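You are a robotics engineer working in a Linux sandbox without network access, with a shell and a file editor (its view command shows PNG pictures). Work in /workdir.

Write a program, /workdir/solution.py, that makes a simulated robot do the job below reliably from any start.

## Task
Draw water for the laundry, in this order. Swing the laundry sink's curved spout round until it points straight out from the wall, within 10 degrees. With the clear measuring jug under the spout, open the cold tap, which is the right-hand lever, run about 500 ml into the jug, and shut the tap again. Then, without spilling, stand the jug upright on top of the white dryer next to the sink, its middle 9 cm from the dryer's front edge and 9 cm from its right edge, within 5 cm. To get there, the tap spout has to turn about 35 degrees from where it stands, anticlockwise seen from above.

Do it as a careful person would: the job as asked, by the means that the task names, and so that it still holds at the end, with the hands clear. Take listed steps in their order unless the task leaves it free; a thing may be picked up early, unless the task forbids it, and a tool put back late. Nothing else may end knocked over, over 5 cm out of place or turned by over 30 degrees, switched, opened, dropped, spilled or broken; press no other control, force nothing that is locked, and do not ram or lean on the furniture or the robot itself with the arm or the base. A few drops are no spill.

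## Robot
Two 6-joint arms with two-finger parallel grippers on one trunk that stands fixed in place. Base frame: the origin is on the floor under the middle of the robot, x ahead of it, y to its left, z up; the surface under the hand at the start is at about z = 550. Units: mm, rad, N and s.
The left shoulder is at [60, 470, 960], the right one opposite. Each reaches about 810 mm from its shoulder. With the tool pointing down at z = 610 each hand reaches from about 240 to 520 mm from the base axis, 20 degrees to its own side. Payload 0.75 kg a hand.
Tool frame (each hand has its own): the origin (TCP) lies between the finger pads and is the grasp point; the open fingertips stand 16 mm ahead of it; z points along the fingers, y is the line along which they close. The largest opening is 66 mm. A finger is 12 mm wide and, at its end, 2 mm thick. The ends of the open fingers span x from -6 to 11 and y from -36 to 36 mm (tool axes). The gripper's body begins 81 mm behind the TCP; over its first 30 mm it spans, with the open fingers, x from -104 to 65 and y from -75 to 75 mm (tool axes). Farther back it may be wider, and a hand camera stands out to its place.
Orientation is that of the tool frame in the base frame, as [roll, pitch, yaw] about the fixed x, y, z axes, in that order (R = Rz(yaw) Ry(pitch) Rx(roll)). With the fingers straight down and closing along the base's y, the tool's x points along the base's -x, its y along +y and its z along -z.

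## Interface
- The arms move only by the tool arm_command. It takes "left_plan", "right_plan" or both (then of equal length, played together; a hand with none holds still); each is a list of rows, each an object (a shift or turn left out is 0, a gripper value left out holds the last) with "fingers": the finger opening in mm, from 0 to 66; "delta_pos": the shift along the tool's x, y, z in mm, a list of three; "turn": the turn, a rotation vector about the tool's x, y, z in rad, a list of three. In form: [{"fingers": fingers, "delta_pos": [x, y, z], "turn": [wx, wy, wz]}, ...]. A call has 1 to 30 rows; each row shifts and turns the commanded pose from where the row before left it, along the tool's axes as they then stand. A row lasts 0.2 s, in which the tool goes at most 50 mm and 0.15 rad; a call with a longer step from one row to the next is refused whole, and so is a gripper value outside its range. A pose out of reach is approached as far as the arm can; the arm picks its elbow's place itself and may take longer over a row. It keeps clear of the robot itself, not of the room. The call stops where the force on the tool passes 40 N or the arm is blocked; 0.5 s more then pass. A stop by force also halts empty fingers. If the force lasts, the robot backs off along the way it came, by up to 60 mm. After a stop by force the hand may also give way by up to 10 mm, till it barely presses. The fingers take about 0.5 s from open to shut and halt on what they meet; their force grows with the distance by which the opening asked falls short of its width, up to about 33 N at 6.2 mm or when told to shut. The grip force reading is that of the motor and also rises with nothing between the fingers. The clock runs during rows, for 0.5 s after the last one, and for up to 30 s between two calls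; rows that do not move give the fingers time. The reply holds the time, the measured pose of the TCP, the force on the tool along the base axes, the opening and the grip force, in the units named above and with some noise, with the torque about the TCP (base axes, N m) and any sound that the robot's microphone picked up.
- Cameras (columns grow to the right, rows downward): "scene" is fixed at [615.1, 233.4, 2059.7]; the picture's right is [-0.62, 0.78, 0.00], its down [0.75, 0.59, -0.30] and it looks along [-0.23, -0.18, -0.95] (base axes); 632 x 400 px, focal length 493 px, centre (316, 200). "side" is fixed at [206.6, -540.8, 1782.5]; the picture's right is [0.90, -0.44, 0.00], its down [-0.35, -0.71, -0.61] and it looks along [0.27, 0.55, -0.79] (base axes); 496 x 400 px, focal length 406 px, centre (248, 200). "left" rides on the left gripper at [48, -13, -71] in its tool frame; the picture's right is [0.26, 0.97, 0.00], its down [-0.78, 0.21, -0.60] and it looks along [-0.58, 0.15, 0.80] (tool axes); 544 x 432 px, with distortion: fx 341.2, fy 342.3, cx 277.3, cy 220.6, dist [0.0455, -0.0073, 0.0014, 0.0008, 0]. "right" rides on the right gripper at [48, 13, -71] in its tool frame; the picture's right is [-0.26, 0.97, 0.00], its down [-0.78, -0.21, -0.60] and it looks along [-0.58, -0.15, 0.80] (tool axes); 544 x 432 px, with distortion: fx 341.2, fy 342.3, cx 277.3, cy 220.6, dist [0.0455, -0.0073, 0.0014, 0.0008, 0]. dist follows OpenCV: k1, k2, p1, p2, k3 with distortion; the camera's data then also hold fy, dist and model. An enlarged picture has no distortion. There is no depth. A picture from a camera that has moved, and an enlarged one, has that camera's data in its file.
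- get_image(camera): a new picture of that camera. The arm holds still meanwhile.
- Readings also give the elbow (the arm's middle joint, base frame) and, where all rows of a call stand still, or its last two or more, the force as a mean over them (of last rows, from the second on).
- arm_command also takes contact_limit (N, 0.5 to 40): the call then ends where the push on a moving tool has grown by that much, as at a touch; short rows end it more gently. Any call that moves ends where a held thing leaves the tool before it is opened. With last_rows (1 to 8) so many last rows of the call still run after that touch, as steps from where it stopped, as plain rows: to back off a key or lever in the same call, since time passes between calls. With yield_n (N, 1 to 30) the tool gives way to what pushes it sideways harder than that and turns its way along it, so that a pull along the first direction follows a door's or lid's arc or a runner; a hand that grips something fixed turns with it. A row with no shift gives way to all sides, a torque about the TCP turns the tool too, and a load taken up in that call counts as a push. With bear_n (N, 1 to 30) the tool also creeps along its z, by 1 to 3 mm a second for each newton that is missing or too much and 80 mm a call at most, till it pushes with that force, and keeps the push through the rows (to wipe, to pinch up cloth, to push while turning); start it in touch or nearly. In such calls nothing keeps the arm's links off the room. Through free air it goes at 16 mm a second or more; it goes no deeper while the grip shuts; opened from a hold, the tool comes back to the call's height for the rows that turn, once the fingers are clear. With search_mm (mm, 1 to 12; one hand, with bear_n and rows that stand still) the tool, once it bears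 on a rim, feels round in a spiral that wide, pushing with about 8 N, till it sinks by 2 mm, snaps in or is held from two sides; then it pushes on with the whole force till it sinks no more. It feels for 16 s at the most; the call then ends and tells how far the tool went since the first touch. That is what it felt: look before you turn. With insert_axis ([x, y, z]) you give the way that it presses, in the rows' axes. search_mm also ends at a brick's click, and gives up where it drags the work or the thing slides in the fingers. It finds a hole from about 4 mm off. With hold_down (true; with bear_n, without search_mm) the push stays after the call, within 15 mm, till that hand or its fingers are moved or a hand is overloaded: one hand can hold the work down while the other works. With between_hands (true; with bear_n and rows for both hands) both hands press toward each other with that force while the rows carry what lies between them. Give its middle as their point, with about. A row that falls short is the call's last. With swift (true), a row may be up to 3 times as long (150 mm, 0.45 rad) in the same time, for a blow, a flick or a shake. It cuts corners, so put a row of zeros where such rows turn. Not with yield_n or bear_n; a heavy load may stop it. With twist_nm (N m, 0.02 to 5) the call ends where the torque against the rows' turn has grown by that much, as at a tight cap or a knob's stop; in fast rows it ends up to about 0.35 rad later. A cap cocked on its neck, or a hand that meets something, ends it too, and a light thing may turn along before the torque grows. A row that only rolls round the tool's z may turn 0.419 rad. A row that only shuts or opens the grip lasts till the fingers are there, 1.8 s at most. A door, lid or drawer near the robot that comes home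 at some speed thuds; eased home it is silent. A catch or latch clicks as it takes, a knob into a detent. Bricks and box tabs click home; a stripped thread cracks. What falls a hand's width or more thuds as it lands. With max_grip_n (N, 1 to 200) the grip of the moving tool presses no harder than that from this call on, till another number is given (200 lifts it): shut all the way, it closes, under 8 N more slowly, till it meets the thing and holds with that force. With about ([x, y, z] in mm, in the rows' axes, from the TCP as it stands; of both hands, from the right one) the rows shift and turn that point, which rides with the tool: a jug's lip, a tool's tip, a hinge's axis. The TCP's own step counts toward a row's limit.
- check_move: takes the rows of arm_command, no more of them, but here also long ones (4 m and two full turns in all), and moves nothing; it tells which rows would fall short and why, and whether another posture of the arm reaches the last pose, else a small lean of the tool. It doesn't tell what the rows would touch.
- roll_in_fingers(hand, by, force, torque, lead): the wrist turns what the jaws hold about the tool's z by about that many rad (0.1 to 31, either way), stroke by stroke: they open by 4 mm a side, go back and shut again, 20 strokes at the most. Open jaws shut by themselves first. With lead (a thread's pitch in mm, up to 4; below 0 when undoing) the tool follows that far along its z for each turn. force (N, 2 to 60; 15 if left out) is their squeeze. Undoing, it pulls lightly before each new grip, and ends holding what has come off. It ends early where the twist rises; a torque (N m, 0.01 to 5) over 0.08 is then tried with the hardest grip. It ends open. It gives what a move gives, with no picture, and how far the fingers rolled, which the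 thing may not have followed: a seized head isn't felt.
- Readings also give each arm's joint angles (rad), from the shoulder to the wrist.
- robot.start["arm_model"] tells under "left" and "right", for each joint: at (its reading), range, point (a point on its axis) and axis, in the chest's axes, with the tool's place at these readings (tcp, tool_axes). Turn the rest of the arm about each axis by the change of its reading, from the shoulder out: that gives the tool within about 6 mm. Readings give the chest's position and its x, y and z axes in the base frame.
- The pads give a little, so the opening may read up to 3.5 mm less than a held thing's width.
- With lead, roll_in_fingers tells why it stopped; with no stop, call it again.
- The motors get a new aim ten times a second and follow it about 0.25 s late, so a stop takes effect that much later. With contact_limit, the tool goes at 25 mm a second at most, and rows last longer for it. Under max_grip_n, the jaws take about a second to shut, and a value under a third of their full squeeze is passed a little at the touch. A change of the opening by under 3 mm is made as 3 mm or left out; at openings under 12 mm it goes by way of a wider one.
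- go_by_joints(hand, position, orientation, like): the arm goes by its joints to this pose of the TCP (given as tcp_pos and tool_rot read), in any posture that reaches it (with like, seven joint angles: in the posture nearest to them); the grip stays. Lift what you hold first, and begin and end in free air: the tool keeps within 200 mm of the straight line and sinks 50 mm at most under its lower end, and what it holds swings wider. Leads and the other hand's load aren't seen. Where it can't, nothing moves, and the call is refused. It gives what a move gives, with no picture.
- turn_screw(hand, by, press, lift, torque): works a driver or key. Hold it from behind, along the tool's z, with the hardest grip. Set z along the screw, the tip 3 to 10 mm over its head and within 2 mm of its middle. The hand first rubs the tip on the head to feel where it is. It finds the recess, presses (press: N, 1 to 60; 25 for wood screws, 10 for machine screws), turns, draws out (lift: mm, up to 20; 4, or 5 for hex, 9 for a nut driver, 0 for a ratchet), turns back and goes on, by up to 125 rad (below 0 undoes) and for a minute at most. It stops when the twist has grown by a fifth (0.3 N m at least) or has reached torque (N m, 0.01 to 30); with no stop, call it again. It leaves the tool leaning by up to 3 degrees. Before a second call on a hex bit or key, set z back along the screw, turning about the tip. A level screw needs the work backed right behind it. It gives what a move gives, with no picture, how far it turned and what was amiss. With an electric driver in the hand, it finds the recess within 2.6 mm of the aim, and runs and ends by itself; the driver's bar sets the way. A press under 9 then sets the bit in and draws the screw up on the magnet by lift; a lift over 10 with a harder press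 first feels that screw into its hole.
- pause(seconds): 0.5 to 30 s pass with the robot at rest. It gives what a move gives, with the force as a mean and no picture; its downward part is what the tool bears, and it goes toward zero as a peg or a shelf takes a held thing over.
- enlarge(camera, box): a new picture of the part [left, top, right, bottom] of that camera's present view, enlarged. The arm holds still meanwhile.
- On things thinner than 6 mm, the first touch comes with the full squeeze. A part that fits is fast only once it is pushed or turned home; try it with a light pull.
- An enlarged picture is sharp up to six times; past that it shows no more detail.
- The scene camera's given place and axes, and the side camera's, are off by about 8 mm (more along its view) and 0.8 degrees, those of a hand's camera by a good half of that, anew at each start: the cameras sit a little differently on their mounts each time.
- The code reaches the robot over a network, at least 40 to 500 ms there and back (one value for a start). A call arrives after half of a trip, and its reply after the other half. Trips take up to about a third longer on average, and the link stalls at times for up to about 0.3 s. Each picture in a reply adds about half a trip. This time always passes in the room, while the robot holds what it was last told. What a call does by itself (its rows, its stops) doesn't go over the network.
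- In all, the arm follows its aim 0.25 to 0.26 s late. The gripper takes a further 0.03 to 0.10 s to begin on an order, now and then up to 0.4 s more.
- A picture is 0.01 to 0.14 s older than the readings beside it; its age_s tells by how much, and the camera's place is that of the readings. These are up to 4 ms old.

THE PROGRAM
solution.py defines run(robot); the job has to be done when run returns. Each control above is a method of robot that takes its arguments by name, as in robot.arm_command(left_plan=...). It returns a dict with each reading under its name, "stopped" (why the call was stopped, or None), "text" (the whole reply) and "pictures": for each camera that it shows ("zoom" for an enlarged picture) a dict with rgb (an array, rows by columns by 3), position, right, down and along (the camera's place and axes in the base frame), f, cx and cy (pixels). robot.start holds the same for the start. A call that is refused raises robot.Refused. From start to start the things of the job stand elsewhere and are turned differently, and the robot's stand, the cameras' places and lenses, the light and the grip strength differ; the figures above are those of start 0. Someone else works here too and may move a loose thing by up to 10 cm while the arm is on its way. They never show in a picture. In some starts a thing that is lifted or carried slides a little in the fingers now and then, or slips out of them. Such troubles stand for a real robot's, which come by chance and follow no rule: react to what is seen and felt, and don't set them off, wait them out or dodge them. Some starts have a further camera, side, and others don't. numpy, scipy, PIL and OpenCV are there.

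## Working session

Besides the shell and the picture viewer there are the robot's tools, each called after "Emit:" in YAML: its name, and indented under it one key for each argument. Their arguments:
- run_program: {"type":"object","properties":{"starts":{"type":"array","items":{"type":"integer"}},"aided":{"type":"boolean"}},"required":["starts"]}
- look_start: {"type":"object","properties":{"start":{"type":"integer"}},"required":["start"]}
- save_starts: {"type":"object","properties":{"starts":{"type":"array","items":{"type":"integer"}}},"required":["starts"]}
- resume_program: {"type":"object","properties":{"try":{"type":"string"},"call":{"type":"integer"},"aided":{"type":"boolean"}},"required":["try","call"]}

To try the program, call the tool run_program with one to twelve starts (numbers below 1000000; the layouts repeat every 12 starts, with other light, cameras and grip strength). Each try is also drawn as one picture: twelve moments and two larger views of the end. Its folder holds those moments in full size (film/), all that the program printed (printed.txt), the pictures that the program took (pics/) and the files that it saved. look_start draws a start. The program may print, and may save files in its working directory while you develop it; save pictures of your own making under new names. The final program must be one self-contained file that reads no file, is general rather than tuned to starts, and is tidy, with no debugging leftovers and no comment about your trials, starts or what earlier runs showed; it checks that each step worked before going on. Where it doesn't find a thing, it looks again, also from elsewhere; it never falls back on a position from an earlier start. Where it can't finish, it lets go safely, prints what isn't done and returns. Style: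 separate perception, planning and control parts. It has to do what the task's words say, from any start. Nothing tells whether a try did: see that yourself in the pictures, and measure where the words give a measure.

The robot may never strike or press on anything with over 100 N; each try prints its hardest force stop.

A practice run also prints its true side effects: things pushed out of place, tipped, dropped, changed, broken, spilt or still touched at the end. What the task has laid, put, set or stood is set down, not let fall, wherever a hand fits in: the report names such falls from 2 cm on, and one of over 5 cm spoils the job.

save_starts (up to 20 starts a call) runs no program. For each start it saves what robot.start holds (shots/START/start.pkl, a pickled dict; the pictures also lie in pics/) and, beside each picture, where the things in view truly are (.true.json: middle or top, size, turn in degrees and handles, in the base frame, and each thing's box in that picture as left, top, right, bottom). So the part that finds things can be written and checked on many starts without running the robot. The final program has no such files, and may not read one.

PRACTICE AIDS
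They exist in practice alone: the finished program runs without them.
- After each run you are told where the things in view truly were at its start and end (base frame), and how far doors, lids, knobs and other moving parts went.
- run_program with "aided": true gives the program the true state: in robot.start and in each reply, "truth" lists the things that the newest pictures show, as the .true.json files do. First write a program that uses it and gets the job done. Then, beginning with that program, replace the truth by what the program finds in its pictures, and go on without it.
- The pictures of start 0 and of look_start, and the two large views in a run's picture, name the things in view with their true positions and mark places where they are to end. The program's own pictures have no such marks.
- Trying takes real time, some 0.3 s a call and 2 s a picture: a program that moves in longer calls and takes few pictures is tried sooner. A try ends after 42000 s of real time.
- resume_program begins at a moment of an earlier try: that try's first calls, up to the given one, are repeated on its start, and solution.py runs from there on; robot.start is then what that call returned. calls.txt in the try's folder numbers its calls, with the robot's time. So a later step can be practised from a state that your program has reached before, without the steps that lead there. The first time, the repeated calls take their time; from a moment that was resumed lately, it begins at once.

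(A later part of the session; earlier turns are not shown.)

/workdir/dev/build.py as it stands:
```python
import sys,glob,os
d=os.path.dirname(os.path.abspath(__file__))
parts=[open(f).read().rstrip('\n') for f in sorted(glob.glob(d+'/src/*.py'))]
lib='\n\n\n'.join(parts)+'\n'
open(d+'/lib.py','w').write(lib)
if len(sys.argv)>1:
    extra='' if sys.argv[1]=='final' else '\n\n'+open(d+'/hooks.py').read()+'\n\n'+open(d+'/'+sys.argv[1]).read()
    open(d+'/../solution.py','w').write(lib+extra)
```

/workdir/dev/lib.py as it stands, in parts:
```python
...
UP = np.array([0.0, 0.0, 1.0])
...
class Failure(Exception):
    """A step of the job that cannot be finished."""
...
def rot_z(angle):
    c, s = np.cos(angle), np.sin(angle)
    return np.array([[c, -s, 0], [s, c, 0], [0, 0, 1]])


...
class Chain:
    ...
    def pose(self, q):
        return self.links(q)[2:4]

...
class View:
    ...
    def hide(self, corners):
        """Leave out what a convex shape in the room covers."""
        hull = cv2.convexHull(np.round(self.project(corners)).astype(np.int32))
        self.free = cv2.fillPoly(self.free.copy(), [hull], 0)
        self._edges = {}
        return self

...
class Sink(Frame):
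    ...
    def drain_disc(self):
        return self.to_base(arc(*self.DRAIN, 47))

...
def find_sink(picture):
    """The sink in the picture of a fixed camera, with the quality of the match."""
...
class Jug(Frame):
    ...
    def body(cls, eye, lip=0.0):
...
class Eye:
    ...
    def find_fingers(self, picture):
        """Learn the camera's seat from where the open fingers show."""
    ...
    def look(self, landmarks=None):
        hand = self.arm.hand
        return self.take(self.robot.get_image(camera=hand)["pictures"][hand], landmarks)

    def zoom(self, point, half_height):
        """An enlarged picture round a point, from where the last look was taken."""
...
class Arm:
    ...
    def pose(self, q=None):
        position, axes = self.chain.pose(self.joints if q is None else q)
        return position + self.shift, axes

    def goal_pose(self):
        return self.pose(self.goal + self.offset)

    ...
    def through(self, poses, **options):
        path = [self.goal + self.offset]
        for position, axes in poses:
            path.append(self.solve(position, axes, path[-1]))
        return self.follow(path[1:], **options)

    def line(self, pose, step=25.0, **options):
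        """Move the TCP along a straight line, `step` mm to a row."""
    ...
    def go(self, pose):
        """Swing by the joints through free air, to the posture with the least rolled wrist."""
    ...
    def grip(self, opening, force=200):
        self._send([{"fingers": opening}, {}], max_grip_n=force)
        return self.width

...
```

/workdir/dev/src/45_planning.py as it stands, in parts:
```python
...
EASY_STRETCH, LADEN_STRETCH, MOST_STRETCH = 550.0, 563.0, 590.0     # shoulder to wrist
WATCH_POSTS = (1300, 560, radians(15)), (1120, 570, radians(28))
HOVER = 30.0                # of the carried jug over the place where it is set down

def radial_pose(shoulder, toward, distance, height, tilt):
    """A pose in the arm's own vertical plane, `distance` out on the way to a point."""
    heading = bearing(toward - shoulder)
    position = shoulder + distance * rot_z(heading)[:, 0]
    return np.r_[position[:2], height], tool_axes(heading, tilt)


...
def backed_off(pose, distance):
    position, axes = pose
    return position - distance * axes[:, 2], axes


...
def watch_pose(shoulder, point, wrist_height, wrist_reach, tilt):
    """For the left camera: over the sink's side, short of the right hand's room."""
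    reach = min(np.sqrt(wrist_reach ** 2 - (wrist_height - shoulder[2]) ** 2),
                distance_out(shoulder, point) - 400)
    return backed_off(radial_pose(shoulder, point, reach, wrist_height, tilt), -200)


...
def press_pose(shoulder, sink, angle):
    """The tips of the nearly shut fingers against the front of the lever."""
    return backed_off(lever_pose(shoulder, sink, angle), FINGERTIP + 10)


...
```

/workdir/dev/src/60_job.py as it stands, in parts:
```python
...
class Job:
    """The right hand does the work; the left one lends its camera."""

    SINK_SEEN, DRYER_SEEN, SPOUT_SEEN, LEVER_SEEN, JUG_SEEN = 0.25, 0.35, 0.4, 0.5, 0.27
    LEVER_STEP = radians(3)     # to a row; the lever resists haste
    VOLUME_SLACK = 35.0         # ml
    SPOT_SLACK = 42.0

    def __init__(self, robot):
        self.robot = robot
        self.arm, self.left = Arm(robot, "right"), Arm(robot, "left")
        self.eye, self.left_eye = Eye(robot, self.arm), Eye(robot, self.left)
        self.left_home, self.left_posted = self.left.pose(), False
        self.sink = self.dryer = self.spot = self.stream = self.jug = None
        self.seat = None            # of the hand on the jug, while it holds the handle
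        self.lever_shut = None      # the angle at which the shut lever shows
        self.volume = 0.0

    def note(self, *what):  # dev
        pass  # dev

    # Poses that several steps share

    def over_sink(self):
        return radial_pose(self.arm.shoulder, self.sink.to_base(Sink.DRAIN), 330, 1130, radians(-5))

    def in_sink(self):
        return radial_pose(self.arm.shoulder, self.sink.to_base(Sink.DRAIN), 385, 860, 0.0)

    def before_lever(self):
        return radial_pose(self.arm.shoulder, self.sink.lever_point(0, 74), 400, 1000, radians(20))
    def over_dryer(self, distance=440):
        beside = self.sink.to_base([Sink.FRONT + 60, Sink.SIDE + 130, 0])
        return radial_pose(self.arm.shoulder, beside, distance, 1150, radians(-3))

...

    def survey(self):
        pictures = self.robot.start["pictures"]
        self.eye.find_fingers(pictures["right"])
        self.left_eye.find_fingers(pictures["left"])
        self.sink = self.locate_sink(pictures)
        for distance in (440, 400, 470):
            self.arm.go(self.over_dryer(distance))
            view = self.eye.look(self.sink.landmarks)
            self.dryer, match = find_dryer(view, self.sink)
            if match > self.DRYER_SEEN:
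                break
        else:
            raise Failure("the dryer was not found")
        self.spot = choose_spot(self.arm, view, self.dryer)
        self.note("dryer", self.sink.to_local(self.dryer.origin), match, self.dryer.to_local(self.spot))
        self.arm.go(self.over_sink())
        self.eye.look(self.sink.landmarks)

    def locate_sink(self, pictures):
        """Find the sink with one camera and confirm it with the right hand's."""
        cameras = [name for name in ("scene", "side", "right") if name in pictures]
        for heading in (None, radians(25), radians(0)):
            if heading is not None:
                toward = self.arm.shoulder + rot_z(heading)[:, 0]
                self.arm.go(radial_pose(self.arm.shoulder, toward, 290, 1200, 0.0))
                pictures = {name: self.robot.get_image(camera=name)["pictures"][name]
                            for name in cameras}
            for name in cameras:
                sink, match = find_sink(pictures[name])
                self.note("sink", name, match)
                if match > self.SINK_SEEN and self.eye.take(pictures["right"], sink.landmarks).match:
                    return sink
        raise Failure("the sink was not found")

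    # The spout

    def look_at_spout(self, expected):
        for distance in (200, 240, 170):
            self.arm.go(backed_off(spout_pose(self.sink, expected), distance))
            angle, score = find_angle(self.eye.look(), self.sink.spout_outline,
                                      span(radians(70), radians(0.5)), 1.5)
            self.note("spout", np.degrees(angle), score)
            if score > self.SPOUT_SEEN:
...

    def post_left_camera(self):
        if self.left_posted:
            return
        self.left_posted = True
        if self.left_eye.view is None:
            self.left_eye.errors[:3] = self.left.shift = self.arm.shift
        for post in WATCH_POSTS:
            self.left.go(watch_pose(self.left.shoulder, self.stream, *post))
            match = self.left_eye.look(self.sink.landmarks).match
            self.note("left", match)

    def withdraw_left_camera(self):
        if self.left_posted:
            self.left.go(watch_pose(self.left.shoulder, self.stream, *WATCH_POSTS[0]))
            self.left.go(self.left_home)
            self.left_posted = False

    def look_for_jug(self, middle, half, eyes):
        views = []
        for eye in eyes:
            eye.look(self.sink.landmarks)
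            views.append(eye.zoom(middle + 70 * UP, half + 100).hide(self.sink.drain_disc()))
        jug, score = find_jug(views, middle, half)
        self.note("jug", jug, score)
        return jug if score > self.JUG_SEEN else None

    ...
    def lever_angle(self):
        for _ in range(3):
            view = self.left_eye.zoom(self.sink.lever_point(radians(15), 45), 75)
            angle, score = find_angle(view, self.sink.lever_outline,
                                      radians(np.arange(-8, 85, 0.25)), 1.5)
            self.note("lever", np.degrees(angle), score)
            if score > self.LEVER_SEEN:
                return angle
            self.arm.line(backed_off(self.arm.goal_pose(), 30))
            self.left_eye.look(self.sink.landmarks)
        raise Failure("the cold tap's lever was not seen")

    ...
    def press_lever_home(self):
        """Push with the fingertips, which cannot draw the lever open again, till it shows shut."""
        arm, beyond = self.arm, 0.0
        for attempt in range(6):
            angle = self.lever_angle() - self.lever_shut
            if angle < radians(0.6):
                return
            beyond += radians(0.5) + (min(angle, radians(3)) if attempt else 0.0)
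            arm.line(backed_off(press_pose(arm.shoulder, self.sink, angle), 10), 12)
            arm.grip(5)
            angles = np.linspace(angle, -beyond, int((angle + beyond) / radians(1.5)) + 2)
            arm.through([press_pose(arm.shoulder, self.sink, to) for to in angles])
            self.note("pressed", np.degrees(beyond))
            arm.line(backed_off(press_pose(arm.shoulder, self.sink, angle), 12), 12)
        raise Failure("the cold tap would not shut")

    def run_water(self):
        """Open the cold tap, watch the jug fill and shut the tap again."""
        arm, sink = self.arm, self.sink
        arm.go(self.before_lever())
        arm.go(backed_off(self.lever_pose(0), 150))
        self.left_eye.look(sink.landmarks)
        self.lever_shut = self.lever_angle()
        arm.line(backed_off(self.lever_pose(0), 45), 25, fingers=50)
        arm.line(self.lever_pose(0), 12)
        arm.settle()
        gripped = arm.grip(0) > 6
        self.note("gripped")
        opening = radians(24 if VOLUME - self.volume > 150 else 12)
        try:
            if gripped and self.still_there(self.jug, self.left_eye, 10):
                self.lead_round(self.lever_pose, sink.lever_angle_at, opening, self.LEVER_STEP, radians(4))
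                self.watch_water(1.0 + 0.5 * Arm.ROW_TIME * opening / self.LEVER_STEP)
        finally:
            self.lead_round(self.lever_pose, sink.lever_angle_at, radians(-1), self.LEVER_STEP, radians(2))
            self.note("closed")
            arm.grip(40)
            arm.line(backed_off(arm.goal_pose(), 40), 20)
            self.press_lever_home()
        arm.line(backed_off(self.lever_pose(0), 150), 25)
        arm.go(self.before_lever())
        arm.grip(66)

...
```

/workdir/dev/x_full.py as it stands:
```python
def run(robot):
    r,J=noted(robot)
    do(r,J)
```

```bash
cd /workdir; cut -c1-190 runs/021_start8/notes.txt | grep -v " water " ; grep " water " runs/021_start8/notes.txt | awk '{printf "%s:%d ",$1,$4}'; echo; sed -n '/gripped/,$p' runs/021_start1/notes.txt | grep -v " water "| cut -c1-190;  grep " water " runs/021_start1/notes.txt | awk '{printf "%s:%d ",$1,$4}'
```

```text
  0.0 #0 survey | e=[0. 0. 0.] F=[ 0. -1.  0.] w=65.9 q=[37, -5, 67, 0, 118, 37]
  0.0 #0 sink scene 0.47
  3.3 #2 dryer [-552.3  379.4  850. ] 0.60 [90. 90.  0.]
  7.3 #4 swing_spout | e=[-0.7  0.7 -0.1] F=[14.  7. 10.] w=65.9 q=[23, -1, 78, -1, 108, 2]
  9.6 #6 spout -37.00 0.71
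 15.7 #9 lead [37.6 -0.8] true 0.0 | e=[ 2.7  0.6 -3.9] F=[ 1. -1.  3.] w=19.1 q=[35, 30, 63, -48, 34, 56]
 18.5 #10 lead [-1.3 -0.8] true 0.0 | e=[ 2.4  0.1 -4.4] F=[26. 12. -1.] w=20.3 q=[25, 11, 92, -51, 20, 57]
 22.5 #14 spout 1.50 0.64
 24.9 #15 fill_jug | e=[0.2 0.5 0.2] F=[-13.  -4. -11.] w=65.9 q=[23, -1, 77, -1, 108, 2]
 26.8 #17 left 0.72
 28.9 #19 left 0.59
 28.9 #23 jug [-164.7    0.6] yaw -180 0.42 true [-168.5    0. ] yaw -180 tilt 0
 28.9 #27 jug [-164.9    0.5] yaw -180 0.56 true [-168.5    0. ] yaw -180 tilt 0
 35.0 #28 pinch [ 44.1  37.  132.5] [-0.1 -0.  -1. ] 4
 36.7 #31 jug [-165.4    1.5] yaw 179 0.55 true [-168.5    0. ] yaw -180 tilt 0
 43.2 #35 shifted | e=[-6.2 -0.6 -6.5] F=[ 14.   4. -12.] w=2.7 q=[15, 58, 70, 2, 51, 45]
 44.8 #36 down | e=[ 0.1 -0.6  1.5] F=[-19.  -4.  10.] w=2.7 q=[15, 59, 69, 2, 50, 45]
 50.5 #43 jug [-194.7   -3.1] yaw -156 0.43 true [-197.7   -4.5] yaw -156 tilt 0
 50.5 #47 jug [-194.8   -3.1] yaw -156 0.51 true [-197.7   -4.5] yaw -156 tilt 0
 58.1 #51 lever -1.75 0.89 true 0.0
 64.5 #56 gripped | e=[-2.3  4.9 -5.8] F=[19.  4. -4.] w=10.9 q=[6, 52, 54, -77, -19, 75]
 64.5 #58 jug [-195.1   -2.9] yaw -156 0.56 true [-197.7   -4.5] yaw -156 tilt 0
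 64.5 #58 lead [22.4 -3.5] true 0.0 | e=[-2.3  4.9 -5.8] F=[19.  4. -4.] w=10.9 q=[6, 52, 54, -77, -19, 75]
 67.5 #59 lead [-0.8 -3.5] true 26.7 | e=[-0.7  4.8 -4.8] F=[37.  8. -5.] w=10.5 q=[6, 46, 67, -59, -22, 53]
 87.8 #99 flow 21.26 0.87
 88.6 #100 lead [26.5 -3.2] true 28.4 | e=[-2.2  4.3 -4.6] F=[22.  5. -4.] w=10.5 q=[6, 46, 67, -59, -22, 53]
 91.4 #101 lead [-1.6 -3.2] true -0.0 | e=[0. 0. 0.] F=[ 0. -0.  0.] w=9.8 q=[6, 53, 52, -80, -19, 81]
 91.4 #101 closed true -0.0 | e=[0. 0. 0.] F=[ 0. -0.  0.] w=9.8 q=[6, 53, 52, -80, -19, 81]
 93.6 #104 lever -1.25 0.34 true -0.0
 94.9 #107 lever -1.75 0.88 true -0.0
102.7 #115 jug [-194.4   -3.1] yaw -156 0.40 true [-197.7   -4.5] yaw -156 tilt 0
102.7 #119 jug [-194.7   -3.2] yaw -156 0.47 true [-197.7   -4.5] yaw -156 tilt 0
102.7 #122 deliver_jug | e=[-1.6 -0.2 -1.4] F=[2. 1. 6.] w=65.5 q=[24, 16, 109, -1, 55, 2]
113.3 #127 jug [-187.8    3.2] yaw -156 0.35 true [-197.7   -4.5] yaw -156 tilt 0
120.0 #133 seat 44.80 85.17 0.23 tilt 0 seat 45.7 foot 550.0 tool 45.4 | e=[2.6 2.7 2.2] F=[-5. -2.  7.] w=14.0 q=[18, 57, 106, -11, -28, 7]
123.1 #135 seat 45.31 85.77 0.25 tilt 1 seat 46.0 foot 583.0 tool 45.0 | e=[-0.4  1.4 -2. ] F=[ 10.   4. -23.] w=14.0 q=[18, 50, 110, -12, -25, 8]
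125.6 #137 seat 45.45 86.62 0.21 tilt 0 seat 45.7 foot 725.0 tool 46.2 | e=[3.3 1.2 4.2] F=[ 11.   2. -21.] w=14.0 q=[20, 13, 145, -2, -24, 3]
127.7 #139 seat 45.46 85.95 0.20 tilt 1 seat 46.4 foot 931.0 tool 45.4 | e=[-0.7  1.4  1.8] F=[  4.   3. -18.] w=14.0 q=[21, -20, 128, -1, 27, 1]
130.2 #141 seat 50.40 86.84 0.19 tilt 4 seat 49.2 foot 918.0 tool 45.3 | e=[-0.7 -0.8  0.8] F=[-11. -10. -11.] w=14.4 q=[45, -8, 117, -2, 26, 3]
133.0 #143 seat 44.16 94.98 0.21 tilt 3 seat 50.1 foot 912.0 tool 47.6 | e=[-0.5  0.1  0.2] F=[-10. -18.  -9.] w=14.4 q=[62, 17, 88, -1, 28, 2]
134.9 #145 seat 50.44 87.20 0.23 tilt 6 seat 49.8 foot 870.0 tool 44.4 | e=[-1.4 -1.3  0.3] F=[-11. -25. -10.] w=14.4 q=[68, 35, 64, -1, 37, 3]
137.2 #146 lower tilt 3 seat 50.0 foot 849.0 tool 47.5 | e=[-2.6  0.8 -0.7] F=[2. 3. 0.] w=14.4 q=[68, 36, 69, -1, 28, 2]
139.5 #147 rest tilt 1 seat 49.8 foot 849.0 tool 50.9 | e=[-1.8  1.1  7.3] F=[ 8. 17.  5.] w=14.4 q=[68, 34, 74, -1, 21, 1]
141.9 #148 released tilt 0 seat 51.1 foot 850.0 tool 50.9 | e=[-1.7  1.2  7.7] F=[-2. -3. -1.] w=65.9 q=[68, 34, 74, -1, 21, 2]
146.6 #152 jug [-456.2  477.9] yaw -112 0.38 true [-462.9  471.5] yaw -112 tilt 0
146.6 #152 placed 3.89
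67.5:0 68.6:40 69.6:58 70.6:80 71.6:102 72.6:117 73.6:149 74.6:125 75.7:201 76.7:225 77.7:253 78.7:261 79.7:265 80.7:305 81.7:321 82.7:329 83.7:361 84.8:377 85.8:403 86.8:420 102.7:479 102.7:479 102.7:483 
 87.2 #73 gripped | e=[0.7 1.3 0.2] F=[-15.  -2.   7.] w=10.7 q=[8, 56, 45, -85, -17, 86]
 87.2 #75 jug [-190.9   -2.1] yaw -155 0.63 true [-193.8   -3.3] yaw -155 tilt 0
 87.2 #75 lead [24.5 -3.4] true -0.0 | e=[0.7 1.3 0.2] F=[-15.  -2.   7.] w=10.7 q=[8, 56, 45, -85, -17, 86]
 90.6 #76 lead [ 1.3 -3.4] true 26.2 | e=[2.6 1.5 1.4] F=[32.  8. -9.] w=10.1 q=[8, 49, 60, -62, -19, 57]
112.9 #120 flow 20.19 0.81
113.7 #121 lead [24.9 -3. ] true 27.6 | e=[0.7 2.5 0.6] F=[15.  4. -8.] w=10.3 q=[9, 49, 61, -63, -19, 58]
116.1 #122 lead [-0.6 -3. ] true 1.8 | e=[1.2 2.9 0.6] F=[-26.  -5.  10.] w=9.6 q=[8, 57, 44, -88, -17, 89]
116.1 #122 closed true 1.8 | e=[1.2 2.9 0.6] F=[-26.  -5.  10.] w=9.6 q=[8, 57, 44, -88, -17, 89]
118.3 #125 lever 3.00 0.45 true 1.7
119.6 #128 lever 1.50 0.93 true 1.7
123.9 #131 pressed 0.50 true -0.0 | e=[0. 0. 0.] F=[-7. -2.  2.] w=6.2 q=[7, 50, 57, -72, -19, 69]
124.9 #133 lever 0.00 0.92 true -0.0
133.0 #141 jug [-189.6   -2.8] yaw -155 0.43 true [-193.8   -3.3] yaw -155 tilt 0
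133.0 #145 jug [-190.3   -2.7] yaw -155 0.52 true [-193.8   -3.3] yaw -155 tilt 0
133.0 #148 deliver_jug | e=[-0.1 -0.1 -0.7] F=[2. 1. 5.] w=66.0 q=[27, 16, 109, 2, 57, -1]
143.5 #153 jug [-182.2    0.9] yaw -155 0.47 true [-193.8   -3.3] yaw -155 tilt 0
150.2 #159 seat 42.91 82.99 0.16 tilt 0 seat 45.3 foot 550.0 tool 45.1 | e=[ 3.2 -1.2  0.6] F=[-12.  -6.  10.] w=14.2 q=[23, 59, 100, 1, -22, 0]
153.3 #161 seat 44.12 82.45 0.19 tilt 1 seat 45.5 foot 582.0 tool 44.5 | e=[ 0.3 -4.3 -5.1] F=[ 12.   5. -25.] w=14.2 q=[23, 52, 104, 0, -19, 0]
156.0 #163 seat 46.26 81.94 0.18 tilt 1 seat 45.9 foot 721.0 tool 44.9 | e=[ 1.  -1.6  2. ] F=[ 11.   3. -23.] w=14.0 q=[23, 14, 145, 2, -22, -1]
158.0 #165 seat 44.47 83.02 0.14 tilt 1 seat 45.5 foot 931.0 tool 45.9 | e=[-1.1  1.6  1.5] F=[  5.   0. -18.] w=14.2 q=[24, -20, 129, 2, 27, 0]
160.5 #167 seat 46.17 81.67 0.15 tilt 2 seat 46.2 foot 926.0 tool 44.5 | e=[ 1.4 -2.6  0.4] F=[-11. -12. -12.] w=14.2 q=[47, -5, 114, 3, 28, -2]
163.2 #169 seat 43.08 85.66 0.16 tilt 1 seat 45.9 foot 914.0 tool 45.6 | e=[-1.5 -0.7  0.2] F=[-10. -21. -10.] w=14.2 q=[63, 22, 81, 2, 34, 0]
165.2 #171 seat 44.22 82.88 0.17 tilt 3 seat 45.5 foot 872.0 tool 43.0 | e=[-0.9 -0.5 -3.1] F=[-12. -34. -12.] w=14.2 q=[69, 44, 49, 2, 46, 0]
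167.5 #172 lower tilt 2 seat 45.9 foot 851.0 tool 44.3 | e=[-2.   1.   0.4] F=[ 9. 23. -3.] w=14.2 q=[69, 44, 54, 2, 40, 0]
169.7 #173 rest tilt 0 seat 44.9 foot 850.0 tool 44.6 | e=[-1.5  1.5  2.7] F=[ 2.  6. 12.] w=14.2 q=[69, 44, 55, 2, 38, -1]
171.1 #174 released tilt 0 seat 43.9 foot 850.0 tool 43.6 | e=[-2.6 -0.  -8.3] F=[-1. -2.  5.] w=66.0 q=[69, 45, 55, 2, 38, -1]
175.2 #178 jug [-474.   462.6] yaw -96 0.40 true [-477.4  458.7] yaw -110 tilt 0
175.2 #178 placed 17.18
90.6:22 91.6:47 92.6:62 93.6:84 94.6:99 95.6:113 96.6:141 97.6:153 98.6:197 99.7:221 100.7:225 101.7:241 102.9:273 103.9:285 104.9:317 105.9:337 106.9:345 107.9:386 108.9:386 109.9:398 110.9:432 111.9:458 133.0:505 133.0:509 133.0:509 
```

```bash
cd /workdir/dev; python3 - <<'E'
s=open('src/60_job.py').read()
a=s.index("    def survey(self):"); b=s.index("        for distance in (440, 400, 470):\n            self.arm.go(self.over_dryer(distance))\n            view")
s=s[:a]+'''    def survey(self):
        self.calibrate(self.eye)
        self.calibrate(self.left_eye)
        self.sink = self.locate_sink()
'''+s[b:]
a=s.index("    def locate_sink("); b=s.index("    # The spout")
s=s[:a]+'''    def calibrate(self, eye):
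        """Find a hand's fingers in its own picture, against another background if need be."""
        position, axes = eye.arm.pose()
        for turn in radians([0, 25, -25]):
            if turn:
                eye.arm.go((position, rot_z(turn) @ axes))
            if eye.find_fingers(self.picture(eye.arm.hand)):
                return
        raise Failure(f"the {eye.arm.hand} hand's camera does not show its fingers")

    def locate_sink(self):
        """Find the sink with one camera and confirm it with the right hand's."""
        cameras = [name for name in ("scene", "side", "right") if name in self.robot.start["pictures"]]
        for heading in (None, radians(25), radians(0)):
            if heading is not None:
                toward = self.arm.shoulder + rot_z(heading)[:, 0]
                self.arm.go(radial_pose(self.arm.shoulder, toward, 290, 1200, 0.0))
            for camera in cameras:
                sink, match = find_sink(self.picture(camera))
                self.note("sink", camera, match)
                if match > self.SINK_SEEN and self.eye.look(sink.landmarks).match:
                    return sink
        raise Failure("the sink was not found")

'''+s[b:]
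s=s.replace('''    # Poses that several steps share
''','''    def picture(self, camera):
        return self.robot.get_image(camera=camera)["pictures"][camera]

    # Poses and moves that several steps share
''')
a=s.index("    def post_left_camera("); b=s.index("    def withdraw_left")
s=s[:a]+'''    def post_left_camera(self):
        """From its post the left camera sees the sink's floor and the levers."""
        if self.left_posted:
            return
        self.left_posted = True
        if self.left_eye.view is None:
            self.left_eye.errors[:3] = self.left.shift = self.arm.shift
        for index, post in enumerate(WATCH_POSTS):
            self.left.go(watch_pose(self.left.shoulder, self.stream, *post))
            match = self.left_eye.look(self.sink.landmarks).match
            self.note("left", match)
            if match and index:
                return
        raise Failure("the left hand's camera does not show the sink")

'''+s[b:]
s=s.replace('''        views = []
        for eye in eyes:
            eye.look(self.sink.landmarks)
            views.append(eye.zoom(middle + 70 * UP, half + 100).hide(self.sink.drain_disc()))
''','''        if self.eye in eyes:
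            self.eye.look(self.sink.landmarks)
        views = [eye.zoom(middle + 70 * UP, half + 100).hide(self.sink.drain_disc()) for eye in eyes]
''')
s=s.replace('''            self.arm.line(backed_off(self.arm.goal_pose(), 30))
            self.left_eye.look(self.sink.landmarks)
''','''            self.arm.line(backed_off(self.arm.goal_pose(), 30))
''')
s=s.replace('''        self.left_eye.look(sink.landmarks)
        self.lever_shut''','''        self.lever_shut''')
s=s.replace("arm.line(backed_off(arm.goal_pose(), 40), 20)","arm.line(backed_off(arm.goal_pose(), 70), 24)")
a=s.index("        arm, beyond = self.arm, 0.0"); b=s.index("    def run_water")
s=s[:a]+'''        arm, beyond, at_stop = self.arm, 0.0, False
        for attempt in range(6):
            angle = self.lever_angle() - self.lever_shut
            if angle < radians(1.5 if at_stop else 0.6):
                return
            beyond += min(angle, radians(3)) + radians(0.5) if attempt else 0.0
            arm.line(backed_off(press_pose(arm.shoulder, self.sink, angle), 10), 12)
            arm.grip(5)
            angles = np.linspace(angle, -beyond, int((angle + beyond) / radians(1)) + 2)
            at_stop = not arm.through([press_pose(arm.shoulder, self.sink, to) for to in angles])
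            self.note("pressed", np.degrees(beyond))
            arm.line(backed_off(press_pose(arm.shoulder, self.sink, angle), 15), 12)
        raise Failure("the cold tap would not shut")

'''+s[b:]
s=s.replace("0.25, 0.35, 0.4, 0.5, 0.27","0.25, 0.35, 0.4, 0.55, 0.27")
open('src/60_job.py','w').write(s)
s=open('src/45_planning.py').read()
s=s.replace("WATCH_POSTS = (1300, 560, radians(15)), (1120, 570, radians(28))\n","WATCH_POSTS = [(1300, 560, radians(15)), (1120, 570, radians(28)), (1160, 570, radians(22))]\n")
open('src/45_planning.py','w').write(s)
E
cat > brief.py <<'E'
import sys,re,glob
for d in sorted(sum((glob.glob('/workdir/runs/'+a+'*') for a in sys.argv[1:]),[])):
    L=[l.rstrip() for l in open(d+'/notes.txt')]; out=[]; water=[]
    for l in L:
        w=l.split(); k=w[2]; body=l.split(k,1)[1].split('|')[0].strip()
        if k=='water': water.append(round(float(w[3]))); continue
        if k=='jug':
            m=re.match(r'\[(.*?)\] yaw (\S+) (\S+)(?: true \[(.*?)\] yaw (\S+))?',body); p=[float(x) for x in m[1].split()]
            if m[4]: t=[float(x) for x in m[4].split()]; out.append(f'j{m[3][1:]}({p[0]-t[0]:.0f},{p[1]-t[1]:.0f},{(int(m[2])-int(m[5])+180)%360-180})')
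            else: out.append(f'j{m[3][1:]}')
        elif k=='seat':
            b=body.split(); out.append(f'S{float(b[0]):.0f}/{float(b[1]):.0f}{b[2][1:]}'+(f'[{float(b[6]):.0f},t{b[4]}]' if len(b)>6 else '')+('' if 13.5<float(re.search(r'w=(\S+)',l)[1])<14.7 else 'w'+re.search(r'w=(\S+)',l)[1]))
        elif k=='lever': b=body.split(); out.append(f'L{b[0]}@{b[1]}'+(f'[{b[3]}]' if len(b)>3 else ''))
        elif k in('spout','left','flow','placed','sink'): out.append(k+':'+body.replace(' ','/'))
        elif k=='dryer': out.append('dryer:'+','.join(re.findall(r'-?\d+\.?\d*',body)[i] for i in (0,1,3,4,5)))
        elif k in('lower','rest','released') and 'foot' in body: b=body.split(); out.append(f'{k}(t{b[1]},z{float(b[5]):.0f})')
        elif k in('pinch','pressed','rest'): out.append(k.upper())
    print(d.split('/')[-1],L[-1].split()[0]+'s',' '.join(out),'| water',water[:2],water[-5:])
E
python3 build.py x_full.py; python3 brief.py 021
```

```text
021_start1 175.2s sink:scene/0.72 dryer:-553.,378.1,0.69,80.2,77.9 spout:-34.50/0.75 spout:1.50/0.63 left:0.70 left:0.58 j.47(1,1,0) j.58(1,1,0) PINCH j.50(1,1,0) j.51(2,1,1) j.58(2,1,0) PINCH j.58(2,2,0) j.49(3,1,0) j.55(4,1,0) L0.25@0.94[0.0] j.63(3,1,0) flow:20.19/0.81 L3.00@0.45[1.7] L1.50@0.93[1.7] PRESSED L0.00@0.92[-0.0] j.43(4,0,0) j.52(4,1,0) j.47(12,4,0) S43/83.16[45,t0] S44/82.19[46,t1] S46/82.18[46,t1] S44/83.14[46,t1] S46/82.15[46,t2] S43/86.16[46,t1] S44/83.17[46,t3] lower(t2,z851) rest(t0,z850) released(t0,z850) j.40(3,4,14) placed:17.18 | water [22, 48] [433, 458, 505, 510, 510]
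021_start8 146.6s sink:scene/0.47 dryer:-552.3,379.4,0.60,90.,90. spout:-37.00/0.71 spout:1.50/0.64 left:0.72 left:0.59 j.42(4,1,0) j.56(4,0,0) PINCH j.55(3,2,-1) j.43(3,1,0) j.51(3,1,0) L-1.75@0.89[0.0] j.56(3,2,0) flow:21.26/0.87 L-1.25@0.34[-0.0] L-1.75@0.88[-0.0] j.40(3,1,0) j.47(3,1,0) j.35(10,8,0) S45/85.23[46,t0] S45/86.25[46,t1] S45/87.21[46,t0] S45/86.20[46,t1] S50/87.19[49,t4] S44/95.21[50,t3] S50/87.23[50,t6] lower(t3,z849) rest(t1,z849) released(t0,z850) j.38(7,6,0) placed:3.89 | water [0, 40] [403, 420, 480, 480, 484]
```

Emit:
run_program:
  starts: [10,6,3,21]
  aided: true

```text
start 10: the program ran to its end; ended at 144 s after 142 calls; force stops 0; side effects: none; picture: runs/022_start10/film.png
truly, at the start (base frame, mm): tap spout middle [733.0, -275.0, 1130.0], turned to -35.0 degrees (shut 0.0, open 60.0); measuring jug middle [593.0, -353.0, 622.0], turned -90.0 degrees; tumble dryer top top [535.0, 360.0, 850.0], turned -90.0 degrees; hand towel middle [552.0, 498.0, 861.0], its own corners [[401.0, 600.0, 853.0], [399.0, 593.0, 859.0], [396.0, 585.0, 864.0], [415.0, 599.0, 870.0]], 26% lying open; tumble dryer water tank middle [318.0, 548.0, 768.0], slid to 0.0 (shut 0.0, open 200.0); tumble dryer program dial middle [236.0, 365.0, 776.0], turned to 0.0 degrees (shut 0.0, open 315.0)
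truly, at the end (base frame, mm): tap spout middle [719.0, -322.0, 1130.0], turned to 1.0 degrees (shut 0.0, open 60.0); measuring jug middle [335.0, 141.0, 922.0], turned -114.0 degrees; tumble dryer top top [535.0, 360.0, 850.0], turned -90.0 degrees; hand towel middle [552.0, 498.0, 861.0], its own corners [[401.0, 600.0, 853.0], [399.0, 593.0, 859.0], [396.0, 585.0, 864.0], [415.0, 599.0, 870.0]], 26% lying open; tumble dryer water tank middle [318.0, 548.0, 768.0], slid to 0.0 (shut 0.0, open 200.0); tumble dryer program dial middle [236.0, 365.0, 776.0], turned to 0.0 degrees (shut 0.0, open 315.0)
truly, parts that move: tap spout turns from 0 (shut) to 60 (open) degrees: -35 at the start, -36.2 to 1 on the way, 1 at the end; tumble dryer water tank slides from 0 (shut) to 200 (open) mm: 0 at the start, 0 to 0 on the way, 0 at the end; tumble dryer program dial turns from 0 (shut) to 315 (open) degrees: 0 at the start, 0 to 0 on the way, 0 at the end; tumble dryer start button slides from 0 (shut) to 2 (open) mm: -0 at the start, -0 to -0 on the way, -0 at the end; hot tap turns from 0 (shut) to 85 (open) degrees: 0 at the start, 0 to 0 on the way, 0 at the end; cold tap turns from 0 (shut) to 85 (open) degrees: 0 at the start, 0 to 30.1 on the way, 0.8 at the end
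Done: the jug stands on the dryer with about 484 ml in it.

start 6: the program ran to its end; ended at 181 s after 173 calls; force stops 0; side effects: none; picture: runs/022_start6/film.png
truly, at the start (base frame, mm): tap spout middle [733.0, -225.0, 1130.0], turned to -35.0 degrees (shut 0.0, open 60.0); measuring jug middle [593.0, -264.0, 622.0], turned 91.0 degrees; tumble dryer top top [535.0, 410.0, 850.0], turned -90.0 degrees; hand towel middle [552.0, 549.0, 861.0], its own corners [[401.0, 650.0, 853.0], [399.0, 643.0, 859.0], [396.0, 635.0, 864.0], [415.0, 649.0, 870.0]], 26% lying open; tumble dryer program dial middle [236.0, 415.0, 776.0], turned to 0.0 degrees (shut 0.0, open 315.0); tumble dryer water tank middle [318.0, 598.0, 768.0], slid to 0.0 (shut 0.0, open 200.0)
truly, at the end (base frame, mm): tap spout middle [719.0, -270.0, 1130.0], turned to 0.0 degrees (shut 0.0, open 60.0); measuring jug middle [326.0, 193.0, 922.0], turned -112.0 degrees; tumble dryer top top [535.0, 410.0, 850.0], turned -90.0 degrees; tumble dryer program dial middle [236.0, 415.0, 776.0], turned to 0.0 degrees (shut 0.0, open 315.0); hand towel middle [552.0, 549.0, 861.0], its own corners [[401.0, 650.0, 853.0], [399.0, 643.0, 859.0], [396.0, 635.0, 864.0], [415.0, 649.0, 870.0]], 26% lying open; tumble dryer water tank middle [318.0, 598.0, 768.0], slid to 0.0 (shut 0.0, open 200.0)
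truly, parts that move: tap spout turns from 0 (shut) to 60 (open) degrees: -35 at the start, -35.3 to 0 on the way, 0 at the end; tumble dryer program dial turns from 0 (shut) to 315 (open) degrees: 0 at the start, 0 to 0 on the way, 0 at the end; tumble dryer water tank slides from 0 (shut) to 200 (open) mm: 0 at the start, 0 to 0 on the way, 0 at the end; tumble dryer start button slides from 0 (shut) to 2 (open) mm: -0 at the start, -0 to -0 on the way, -0 at the end; hot tap turns from 0 (shut) to 85 (open) degrees: 0 at the start, 0 to 0 on the way, 0 at the end; cold tap turns from 0 (shut) to 85 (open) degrees: 0 at the start, 0 to 31 on the way, -0 at the end
Done: the jug stands on the dryer with about 497 ml in it.

start 3: the program ran to its end; ended at 190 s after 143 calls; force stops 3, the hardest at 40 N; side effects: measuring jug was let fall 3 cm into its place; picture: runs/022_start3/film.png
truly, at the start (base frame, mm): tap spout middle [733.0, -175.0, 1130.0], turned to -35.0 degrees (shut 0.0, open 60.0); measuring jug middle [573.0, -189.0, 622.0], turned 89.0 degrees; tumble dryer top top [535.0, 460.0, 850.0], turned -90.0 degrees; tumble dryer program dial middle [236.0, 465.0, 776.0], turned to 0.0 degrees (shut 0.0, open 315.0); lint roller middle [614.0, 320.0, 1446.0], turned -96.0 degrees; hand towel middle [552.0, 599.0, 861.0], its own corners [[401.0, 700.0, 853.0], [399.0, 693.0, 859.0], [396.0, 685.0, 864.0], [415.0, 699.0, 870.0]], 26% lying open
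truly, at the end (base frame, mm): tap spout middle [719.0, -221.0, 1130.0], turned to 0.6 degrees (shut 0.0, open 60.0); measuring jug middle [337.0, 268.0, 922.0], turned -111.0 degrees; tumble dryer top top [535.0, 460.0, 850.0], turned -90.0 degrees; tumble dryer program dial middle [236.0, 465.0, 776.0], turned to 0.0 degrees (shut 0.0, open 315.0); hand towel middle [552.0, 599.0, 861.0], its own corners [[401.0, 700.0, 853.0], [399.0, 693.0, 859.0], [396.0, 685.0, 864.0], [415.0, 699.0, 870.0]], 26% lying open
truly, parts that move: tap spout turns from 0 (shut) to 60 (open) degrees: -35 at the start, -35.5 to 0.6 on the way, 0.6 at the end; tumble dryer program dial turns from 0 (shut) to 315 (open) degrees: 0 at the start, 0 to 0 on the way, 0 at the end; hot tap turns from 0 (shut) to 85 (open) degrees: 0 at the start, 0 to 0 on the way, 0 at the end; cold tap turns from 0 (shut) to 85 (open) degrees: 0 at the start, 0 to 27.2 on the way, -0 at the end
STOP 56 lead stopped in row 8 (right hand): the force on the tool passed its limit at 40 N (the readings are from after the stop); the commanded pose is now the measured one
STOP 136 seat stopped in row 9 (right hand): the force on the tool passed its limit at 40 N (the readings are from after the stop); the commanded pose is now the measured one
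STOP 137 lower stopped in row 5 (right hand): the force on the tool passed its limit at 40 N (the readings are from after the stop); the commanded pose is now the measured one
Done: the jug stands on the dryer with about 510 ml in it.

start 21: the program ran to its end; ended at 172 s after 138 calls; force stops 0; side effects: none; picture: runs/022_start21/film.png
truly, at the start (base frame, mm): tap spout middle [733.0, -275.0, 1130.0], turned to -35.0 degrees (shut 0.0, open 60.0); measuring jug middle [533.0, -298.0, 622.0], turned -3.0 degrees; tumble dryer top top [535.0, 360.0, 850.0], turned -90.0 degrees; hand towel middle [552.0, 498.0, 861.0], its own corners [[401.0, 600.0, 853.0], [399.0, 593.0, 859.0], [396.0, 585.0, 864.0], [415.0, 599.0, 870.0]], 26% lying open; tumble dryer water tank middle [318.0, 548.0, 768.0], slid to 0.0 (shut 0.0, open 200.0); tumble dryer program dial middle [236.0, 365.0, 776.0], turned to 0.0 degrees (shut 0.0, open 315.0)
truly, at the end (base frame, mm): tap spout middle [719.0, -322.0, 1130.0], turned to 1.3 degrees (shut 0.0, open 60.0); measuring jug middle [330.0, 140.0, 922.0], turned -113.0 degrees; tumble dryer top top [535.0, 360.0, 850.0], turned -90.0 degrees; hand towel middle [552.0, 498.0, 861.0], its own corners [[401.0, 600.0, 853.0], [399.0, 593.0, 859.0], [396.0, 585.0, 864.0], [415.0, 599.0, 870.0]], 26% lying open; tumble dryer program dial middle [236.0, 365.0, 776.0], turned to 0.0 degrees (shut 0.0, open 315.0); tumble dryer water tank middle [318.0, 548.0, 768.0], slid to 0.0 (shut 0.0, open 200.0)
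truly, parts that move: tap spout turns from 0 (shut) to 60 (open) degrees: -35 at the start, -35 to 1.3 on the way, 1.3 at the end; tumble dryer water tank slides from 0 (shut) to 200 (open) mm: 0 at the start, 0 to 0 on the way, 0 at the end; tumble dryer program dial turns from 0 (shut) to 315 (open) degrees: 0 at the start, 0 to 0 on the way, 0 at the end; tumble dryer start button slides from 0 (shut) to 2 (open) mm: -0 at the start, -0 to -0 on the way, -0 at the end; hot tap turns from 0 (shut) to 85 (open) degrees: 0 at the start, 0 to 0 on the way, 0 at the end; cold tap turns from 0 (shut) to 85 (open) degrees: 0 at the start, 0 to 32.3 on the way, 0.9 at the end
Done: the jug stands on the dryer with about 510 ml in it.
```

```bash
cd /workdir; ls runs | tail -7; python3 dev/brief.py 022; echo; sed -n '/deliver_jug/,$p' runs/022_start3/notes.txt | cut -c1-190; grep -E "lead|closed|pressed" runs/022_start3/notes.txt runs/022_start10/notes.txt runs/022_start21/notes.txt | cut -d: -f2- | cut -c1-150
```

```text
020_start8
021_start1
021_start8
022_start10
022_start21
022_start3
022_start6
022_start10 141.5s sink:scene/0.54 dryer:-545.6,378.5,0.61,90.,90. spout:-37.50/0.82 spout:0.50/0.67 left:0.74 left:0.64 j.52(1,2,0) j.62(1,1,1) PINCH j.62(1,2,0) j.59(3,2,1) j.68(2,1,1) L0.75@0.97[0.0] j.72(2,1,0) flow:22.89/1.08 L1.25@0.97[0.8] j.55(3,1,1) j.64(3,1,0) j.43(9,4,1) S42/78.17[45,t0] S43/79.20[46,t1] S52/80.25[50,t7] S50/83.15[50,t2] S51/80.18[50,t3] S51/80.17[50,t2] S48/82.17[50,t2] lower(t4,z850) rest(t0,z850) released(t0,z850) j.46(3,3,1) placed:1.43 | water [0, 37] [399, 412, 488, 484, 484]
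022_start21 168.9s sink:scene/0.47 dryer:-549.9,379.4,0.59,90.,90. spout:-34.50/0.69 spout:2.00/0.60 left:0.70 left:0.61 j.44(0,1,0) j.56(1,0,0) PINCH j.14(10,-42,29) j.38(1,1,0) j.46(1,0,0) PINCH j.48(0,1,0) j.55(4,2,1) j.62(3,1,0) L0.25@0.95[0.0] j.71(3,2,0) flow:24.19/0.60 L0.75@0.96[0.9] j.51(4,1,0) j.59(3,1,0) j.34(2,2,14) S42/87.10[45,t0] S47/82.21[48,t4] S46/82.16[48,t3] S49/81.13[49,t3] S47/82.14[48,t2] S47/83.14[48,t3] S48/82.15[49,t3] lower(t2,z852) rest(t0,z850) released(t0,z850) j.41(5,3,0) placed:0.27 | water [22, 51] [373, 424, 510, 510, 510]
022_start3 186.1s sink:scene/0.58 dryer:-567.3,379.4,0.65,94.2,76.1 spout:-36.00/0.85 spout:1.00/0.70 left:0.66 left:0.55 j.63(2,-2,-1) j.72(2,-1,-1) PINCH j.53(2,-1,0) j.59(2,1,0) j.68(2,1,0) L1.00@0.97[0.0] j.70(2,0,0) flow:20.44/0.91 L3.75@0.97[2.3] PRESSED L2.25@0.96[0.9] PRESSED L0.75@0.95[-0.0] j.51(2,0,1) j.62(2,0,0) j.54(12,3,0) S59/121.08[46,t0] S44/84.29[46,t1] S42/86.25[46,t2] S46/83.25[46,t4] S44/93.11[46,t0] S44/87.25[46,t2] S84/116.08[45,t2] lower(t2,z872) rest(t14,z869) released(t0,z850) j.36(4,2,16) placed:36.79 | water [22, 55] [416, 433, 514, 510, 510]
022_start6 178.6s sink:scene/0.70 dryer:-553.2,378.5,0.69,90.,90. spout:-33.50/0.81 spout:1.50/0.69 left:0.72 left:0.62 j.59(3,-1,0) j.71(2,-1,0) PINCH j.11(-17,-19,-14) j.63(2,-1,0) j.72(3,-1,0) PINCH j.64(2,-0,0) j.55(3,-0,0) j.65(3,-0,0) PINCH j.69(2,1,0) j.60(3,0,0) j.66(3,0,1) L0.75@0.97[0.0] j.75(3,1,-1) flow:23.23/0.29 L1.75@0.96[0.7] PRESSED L1.00@0.96[-0.0] j.53(3,0,1) j.62(3,0,1) j.40(18,-2,-2) S44/81.21[46,t0] S45/82.23[45,t1] S80/121.19[79,t33]w20.4 S90/125.15[89,t27]w20.4 S87/128.14[90,t22]w20.4 S91/124.19[90,t24]w20.4 S78/110.13[90,t22]w20.4 lower(t23,z840) rest(t2,z848) released(t0,z850) j.42(4,3,0) placed:3.97 | water [18, 40] [424, 471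, 497, 501, 497]

133.9 #112 deliver_jug | e=[-0.7 -0.6 -0.1] F=[3. 0. 7.] w=66.0 q=[28, 16, 109, -1, 56, -3]
147.5 #117 jug [-183.2   -1.7] yaw -156 0.54 true [-194.7   -4.5] yaw -156 tilt 0
155.8 #123 seat 58.55 120.93 0.08 tilt 0 seat 45.5 foot 550.0 tool 45.2 | e=[ 0.9 -0.1  1.5] F=[-5. -2. 10.] w=14.2 q=[25, 58, 101, -2, -24, -2]
159.5 #125 seat 43.88 83.84 0.29 tilt 1 seat 45.7 foot 581.0 tool 44.7 | e=[-1.1 -1.6 -4. ] F=[ 10.   6. -26.] w=14.3 q=[25, 52, 105, -1, -21, -3]
162.7 #127 seat 41.98 85.69 0.25 tilt 2 seat 45.6 foot 720.0 tool 44.6 | e=[0.7 0.  2.9] F=[ 10.   6. -22.] w=14.3 q=[25, 13, 145, -2, -21, -2]
165.3 #129 seat 46.42 82.90 0.25 tilt 4 seat 45.6 foot 923.0 tool 42.4 | e=[-0.1 -1.   0.9] F=[  3.   3. -19.] w=14.3 q=[25, -19, 126, -2, 32, -2]
168.4 #131 seat 43.74 93.32 0.11 tilt 0 seat 46.2 foot 931.0 tool 45.9 | e=[-0.8  0.2  2.1] F=[-10. -12. -10.] w=14.3 q=[49, -5, 114, -2, 26, -2]
171.7 #133 seat 43.51 87.16 0.25 tilt 2 seat 45.8 foot 922.0 tool 44.1 | e=[ 0.2 -0.7 -0.3] F=[-11. -21. -12.] w=14.3 q=[64, 22, 77, -1, 37, -3]
174.2 #135 seat 83.91 116.36 0.08 tilt 2 seat 45.2 foot 878.0 tool 43.5 | e=[-0.3  0.6 -1. ] F=[-13. -34. -12.] w=14.3 q=[70, 44, 48, -2, 45, -3]
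177.4 #136 lower tilt 2 seat 45.9 foot 872.0 tool 47.7 | e=[0. 0. 0.] F=[ -5. -11.  -4.] w=14.3 q=[70, 45, 52, -1, 37, -3]
179.2 #137 rest tilt 14 seat 46.0 foot 869.0 tool 60.0 | e=[0. 0. 0.] F=[-11. -30.  -8.] w=14.3 q=[70, 45, 58, -1, 18, -3]
180.8 #138 released tilt 0 seat 61.1 foot 850.0 tool 60.8 | e=[1.5 2.  3.2] F=[ -4. -14.  -3.] w=65.7 q=[70, 45, 58, -2, 18, -3]
186.1 #142 jug [-451.   502.8] yaw -95 0.36 true [-455.2  500.6] yaw -111 tilt 0
186.1 #142 placed 36.79
 19.1 #13 lead [36.3 -0.8] true 0.0 | e=[ 1.8 -0.1 -7.7] F=[-11.  -8.  -0.] w=20.0 q=[40, 39, 48, -46, 43, 48]
 22.2 #14 lead [-0.9 -0.8] true 0.0 | e=[ 2.3  0.3 -7.2] F=[25. 14.  1.] w=20.4 q=[32, 17, 84, -54, 28, 57]
 80.9 #55 lead [22.7 -3.4] true 0.0 | e=[-1.9  1.1 -5.9] F=[19.  3. -4.] w=11.3 q=[9, 56, 48, -86, -18, 80]
 84.5 #56 lead [-0.4 -3.4] true 27.2 | e=[0. 0. 0.] F=[-12.  -2.  -0.] w=10.9 q=[10, 49, 61, -67, -19, 54]
107.6 #85 lead [24.6 -3. ] true 26.7 | e=[ 1.1 -0.1 -1.5] F=[-4. -1.  0.] w=10.7 q=[10, 49, 61, -67, -19, 55]
110.3 #86 lead [ 0.8 -3. ] true 2.4 | e=[-1.2  3.4 -3.1] F=[-31.  -6.   5.] w=9.9 q=[9, 56, 47, -87, -18, 82]
110.3 #86 closed true 2.4 | e=[-1.2  3.4 -3.1] F=[-31.  -6.   5.] w=9.9 q=[9, 56, 47, -87, -18, 82]
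118.3 #92 pressed 0.00 true 1.2 | e=[ 0.3 -1.1 13.6] F=[-26.  -7.   5.] w=5.6 q=[8, 48, 59, -70, -20, 62]
124.3 #97 pressed 1.75 true -0.0 | e=[ 0.9 -2.5 13.6] F=[-36. -10.   7.] w=6.2 q=[8, 48, 58, -72, -20, 64]
 17.1 #13 lead [37.9 -0.8] true 0.0 | e=[ 4.1 -1.5 -6.5] F=[-17. -11.   1.] w=19.0 q=[31, 25, 71, -49, 29, 52]
 20.0 #14 lead [-1.2 -0.8] true 0.0 | e=[ 0.8 -0.3 -6.2] F=[24. 10.  1.] w=20.2 q=[20, 8, 96, -43, 15, 44]
 66.8 #55 lead [23.9 -3.6] true 0.0 | e=[-0.4  3.7 -3.5] F=[18.  4. -2.] w=11.1 q=[2, 50, 59, -70, -21, 64]
 69.8 #56 lead [-0.3 -3.6] true 28.3 | e=[ 0.8  5.1 -1.8] F=[32.  5. -1.] w=9.9 q=[3, 44, 71, -56, -24, 46]
 89.9 #95 lead [26.4 -3.2] true 30.1 | e=[-0.9  4.9 -2.4] F=[16.  2. -2.] w=9.9 q=[3, 44, 72, -55, -24, 46]
 92.3 #96 lead [-1.5 -3.2] true 0.9 | e=[-0.6  4.9 -1.9] F=[-32.  -3.   5.] w=9.9 q=[2, 51, 57, -73, -21, 68]
 92.3 #96 closed true 0.9 | e=[-0.6  4.9 -1.9] F=[-32.  -3.   5.] w=9.9 q=[2, 51, 57, -73, -21, 68]
 18.9 #13 lead [35.  -0.8] true 0.0 | e=[ 1.9  0.8 -4.2] F=[-14.  -7.  -0.] w=21.5 q=[29, 22, 75, -43, 27, 54]
 21.8 #14 lead [-1.6 -0.8] true 0.0 | e=[ 2.7 -1.2 -4.5] F=[31. 10. -1.] w=20.5 q=[17, 8, 96, -36, 15, 43]
 87.7 #64 lead [24.  -3.6] true 0.0 | e=[-0.3  0.6 -4.1] F=[18.  1.  0.] w=11.0 q=[0, 50, 57, -67, -20, 70]
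 90.9 #65 lead [-2.7 -3.6] true 30.9 | e=[-0.8  1.4 -5. ] F=[34.  4. -2.] w=10.2 q=[0, 44, 70, -52, -23, 50]
109.9 #92 lead [28.5 -3.2] true 32.3 | e=[-2.1  1.  -5.6] F=[19.  3. -2.] w=10.2 q=[0, 44, 71, -52, -23, 50]
112.7 #93 lead [-1.8 -3.2] true 1.1 | e=[-2.8  1.6 -2.2] F=[-30.  -2.   6.] w=10.0 q=[0, 51, 56, -70, -19, 73]
112.7 #93 closed true 1.1 | e=[-2.8  1.6 -2.2] F=[-30.  -2.   6.] w=10.0 q=[0, 51, 56, -70, -19, 73]
```

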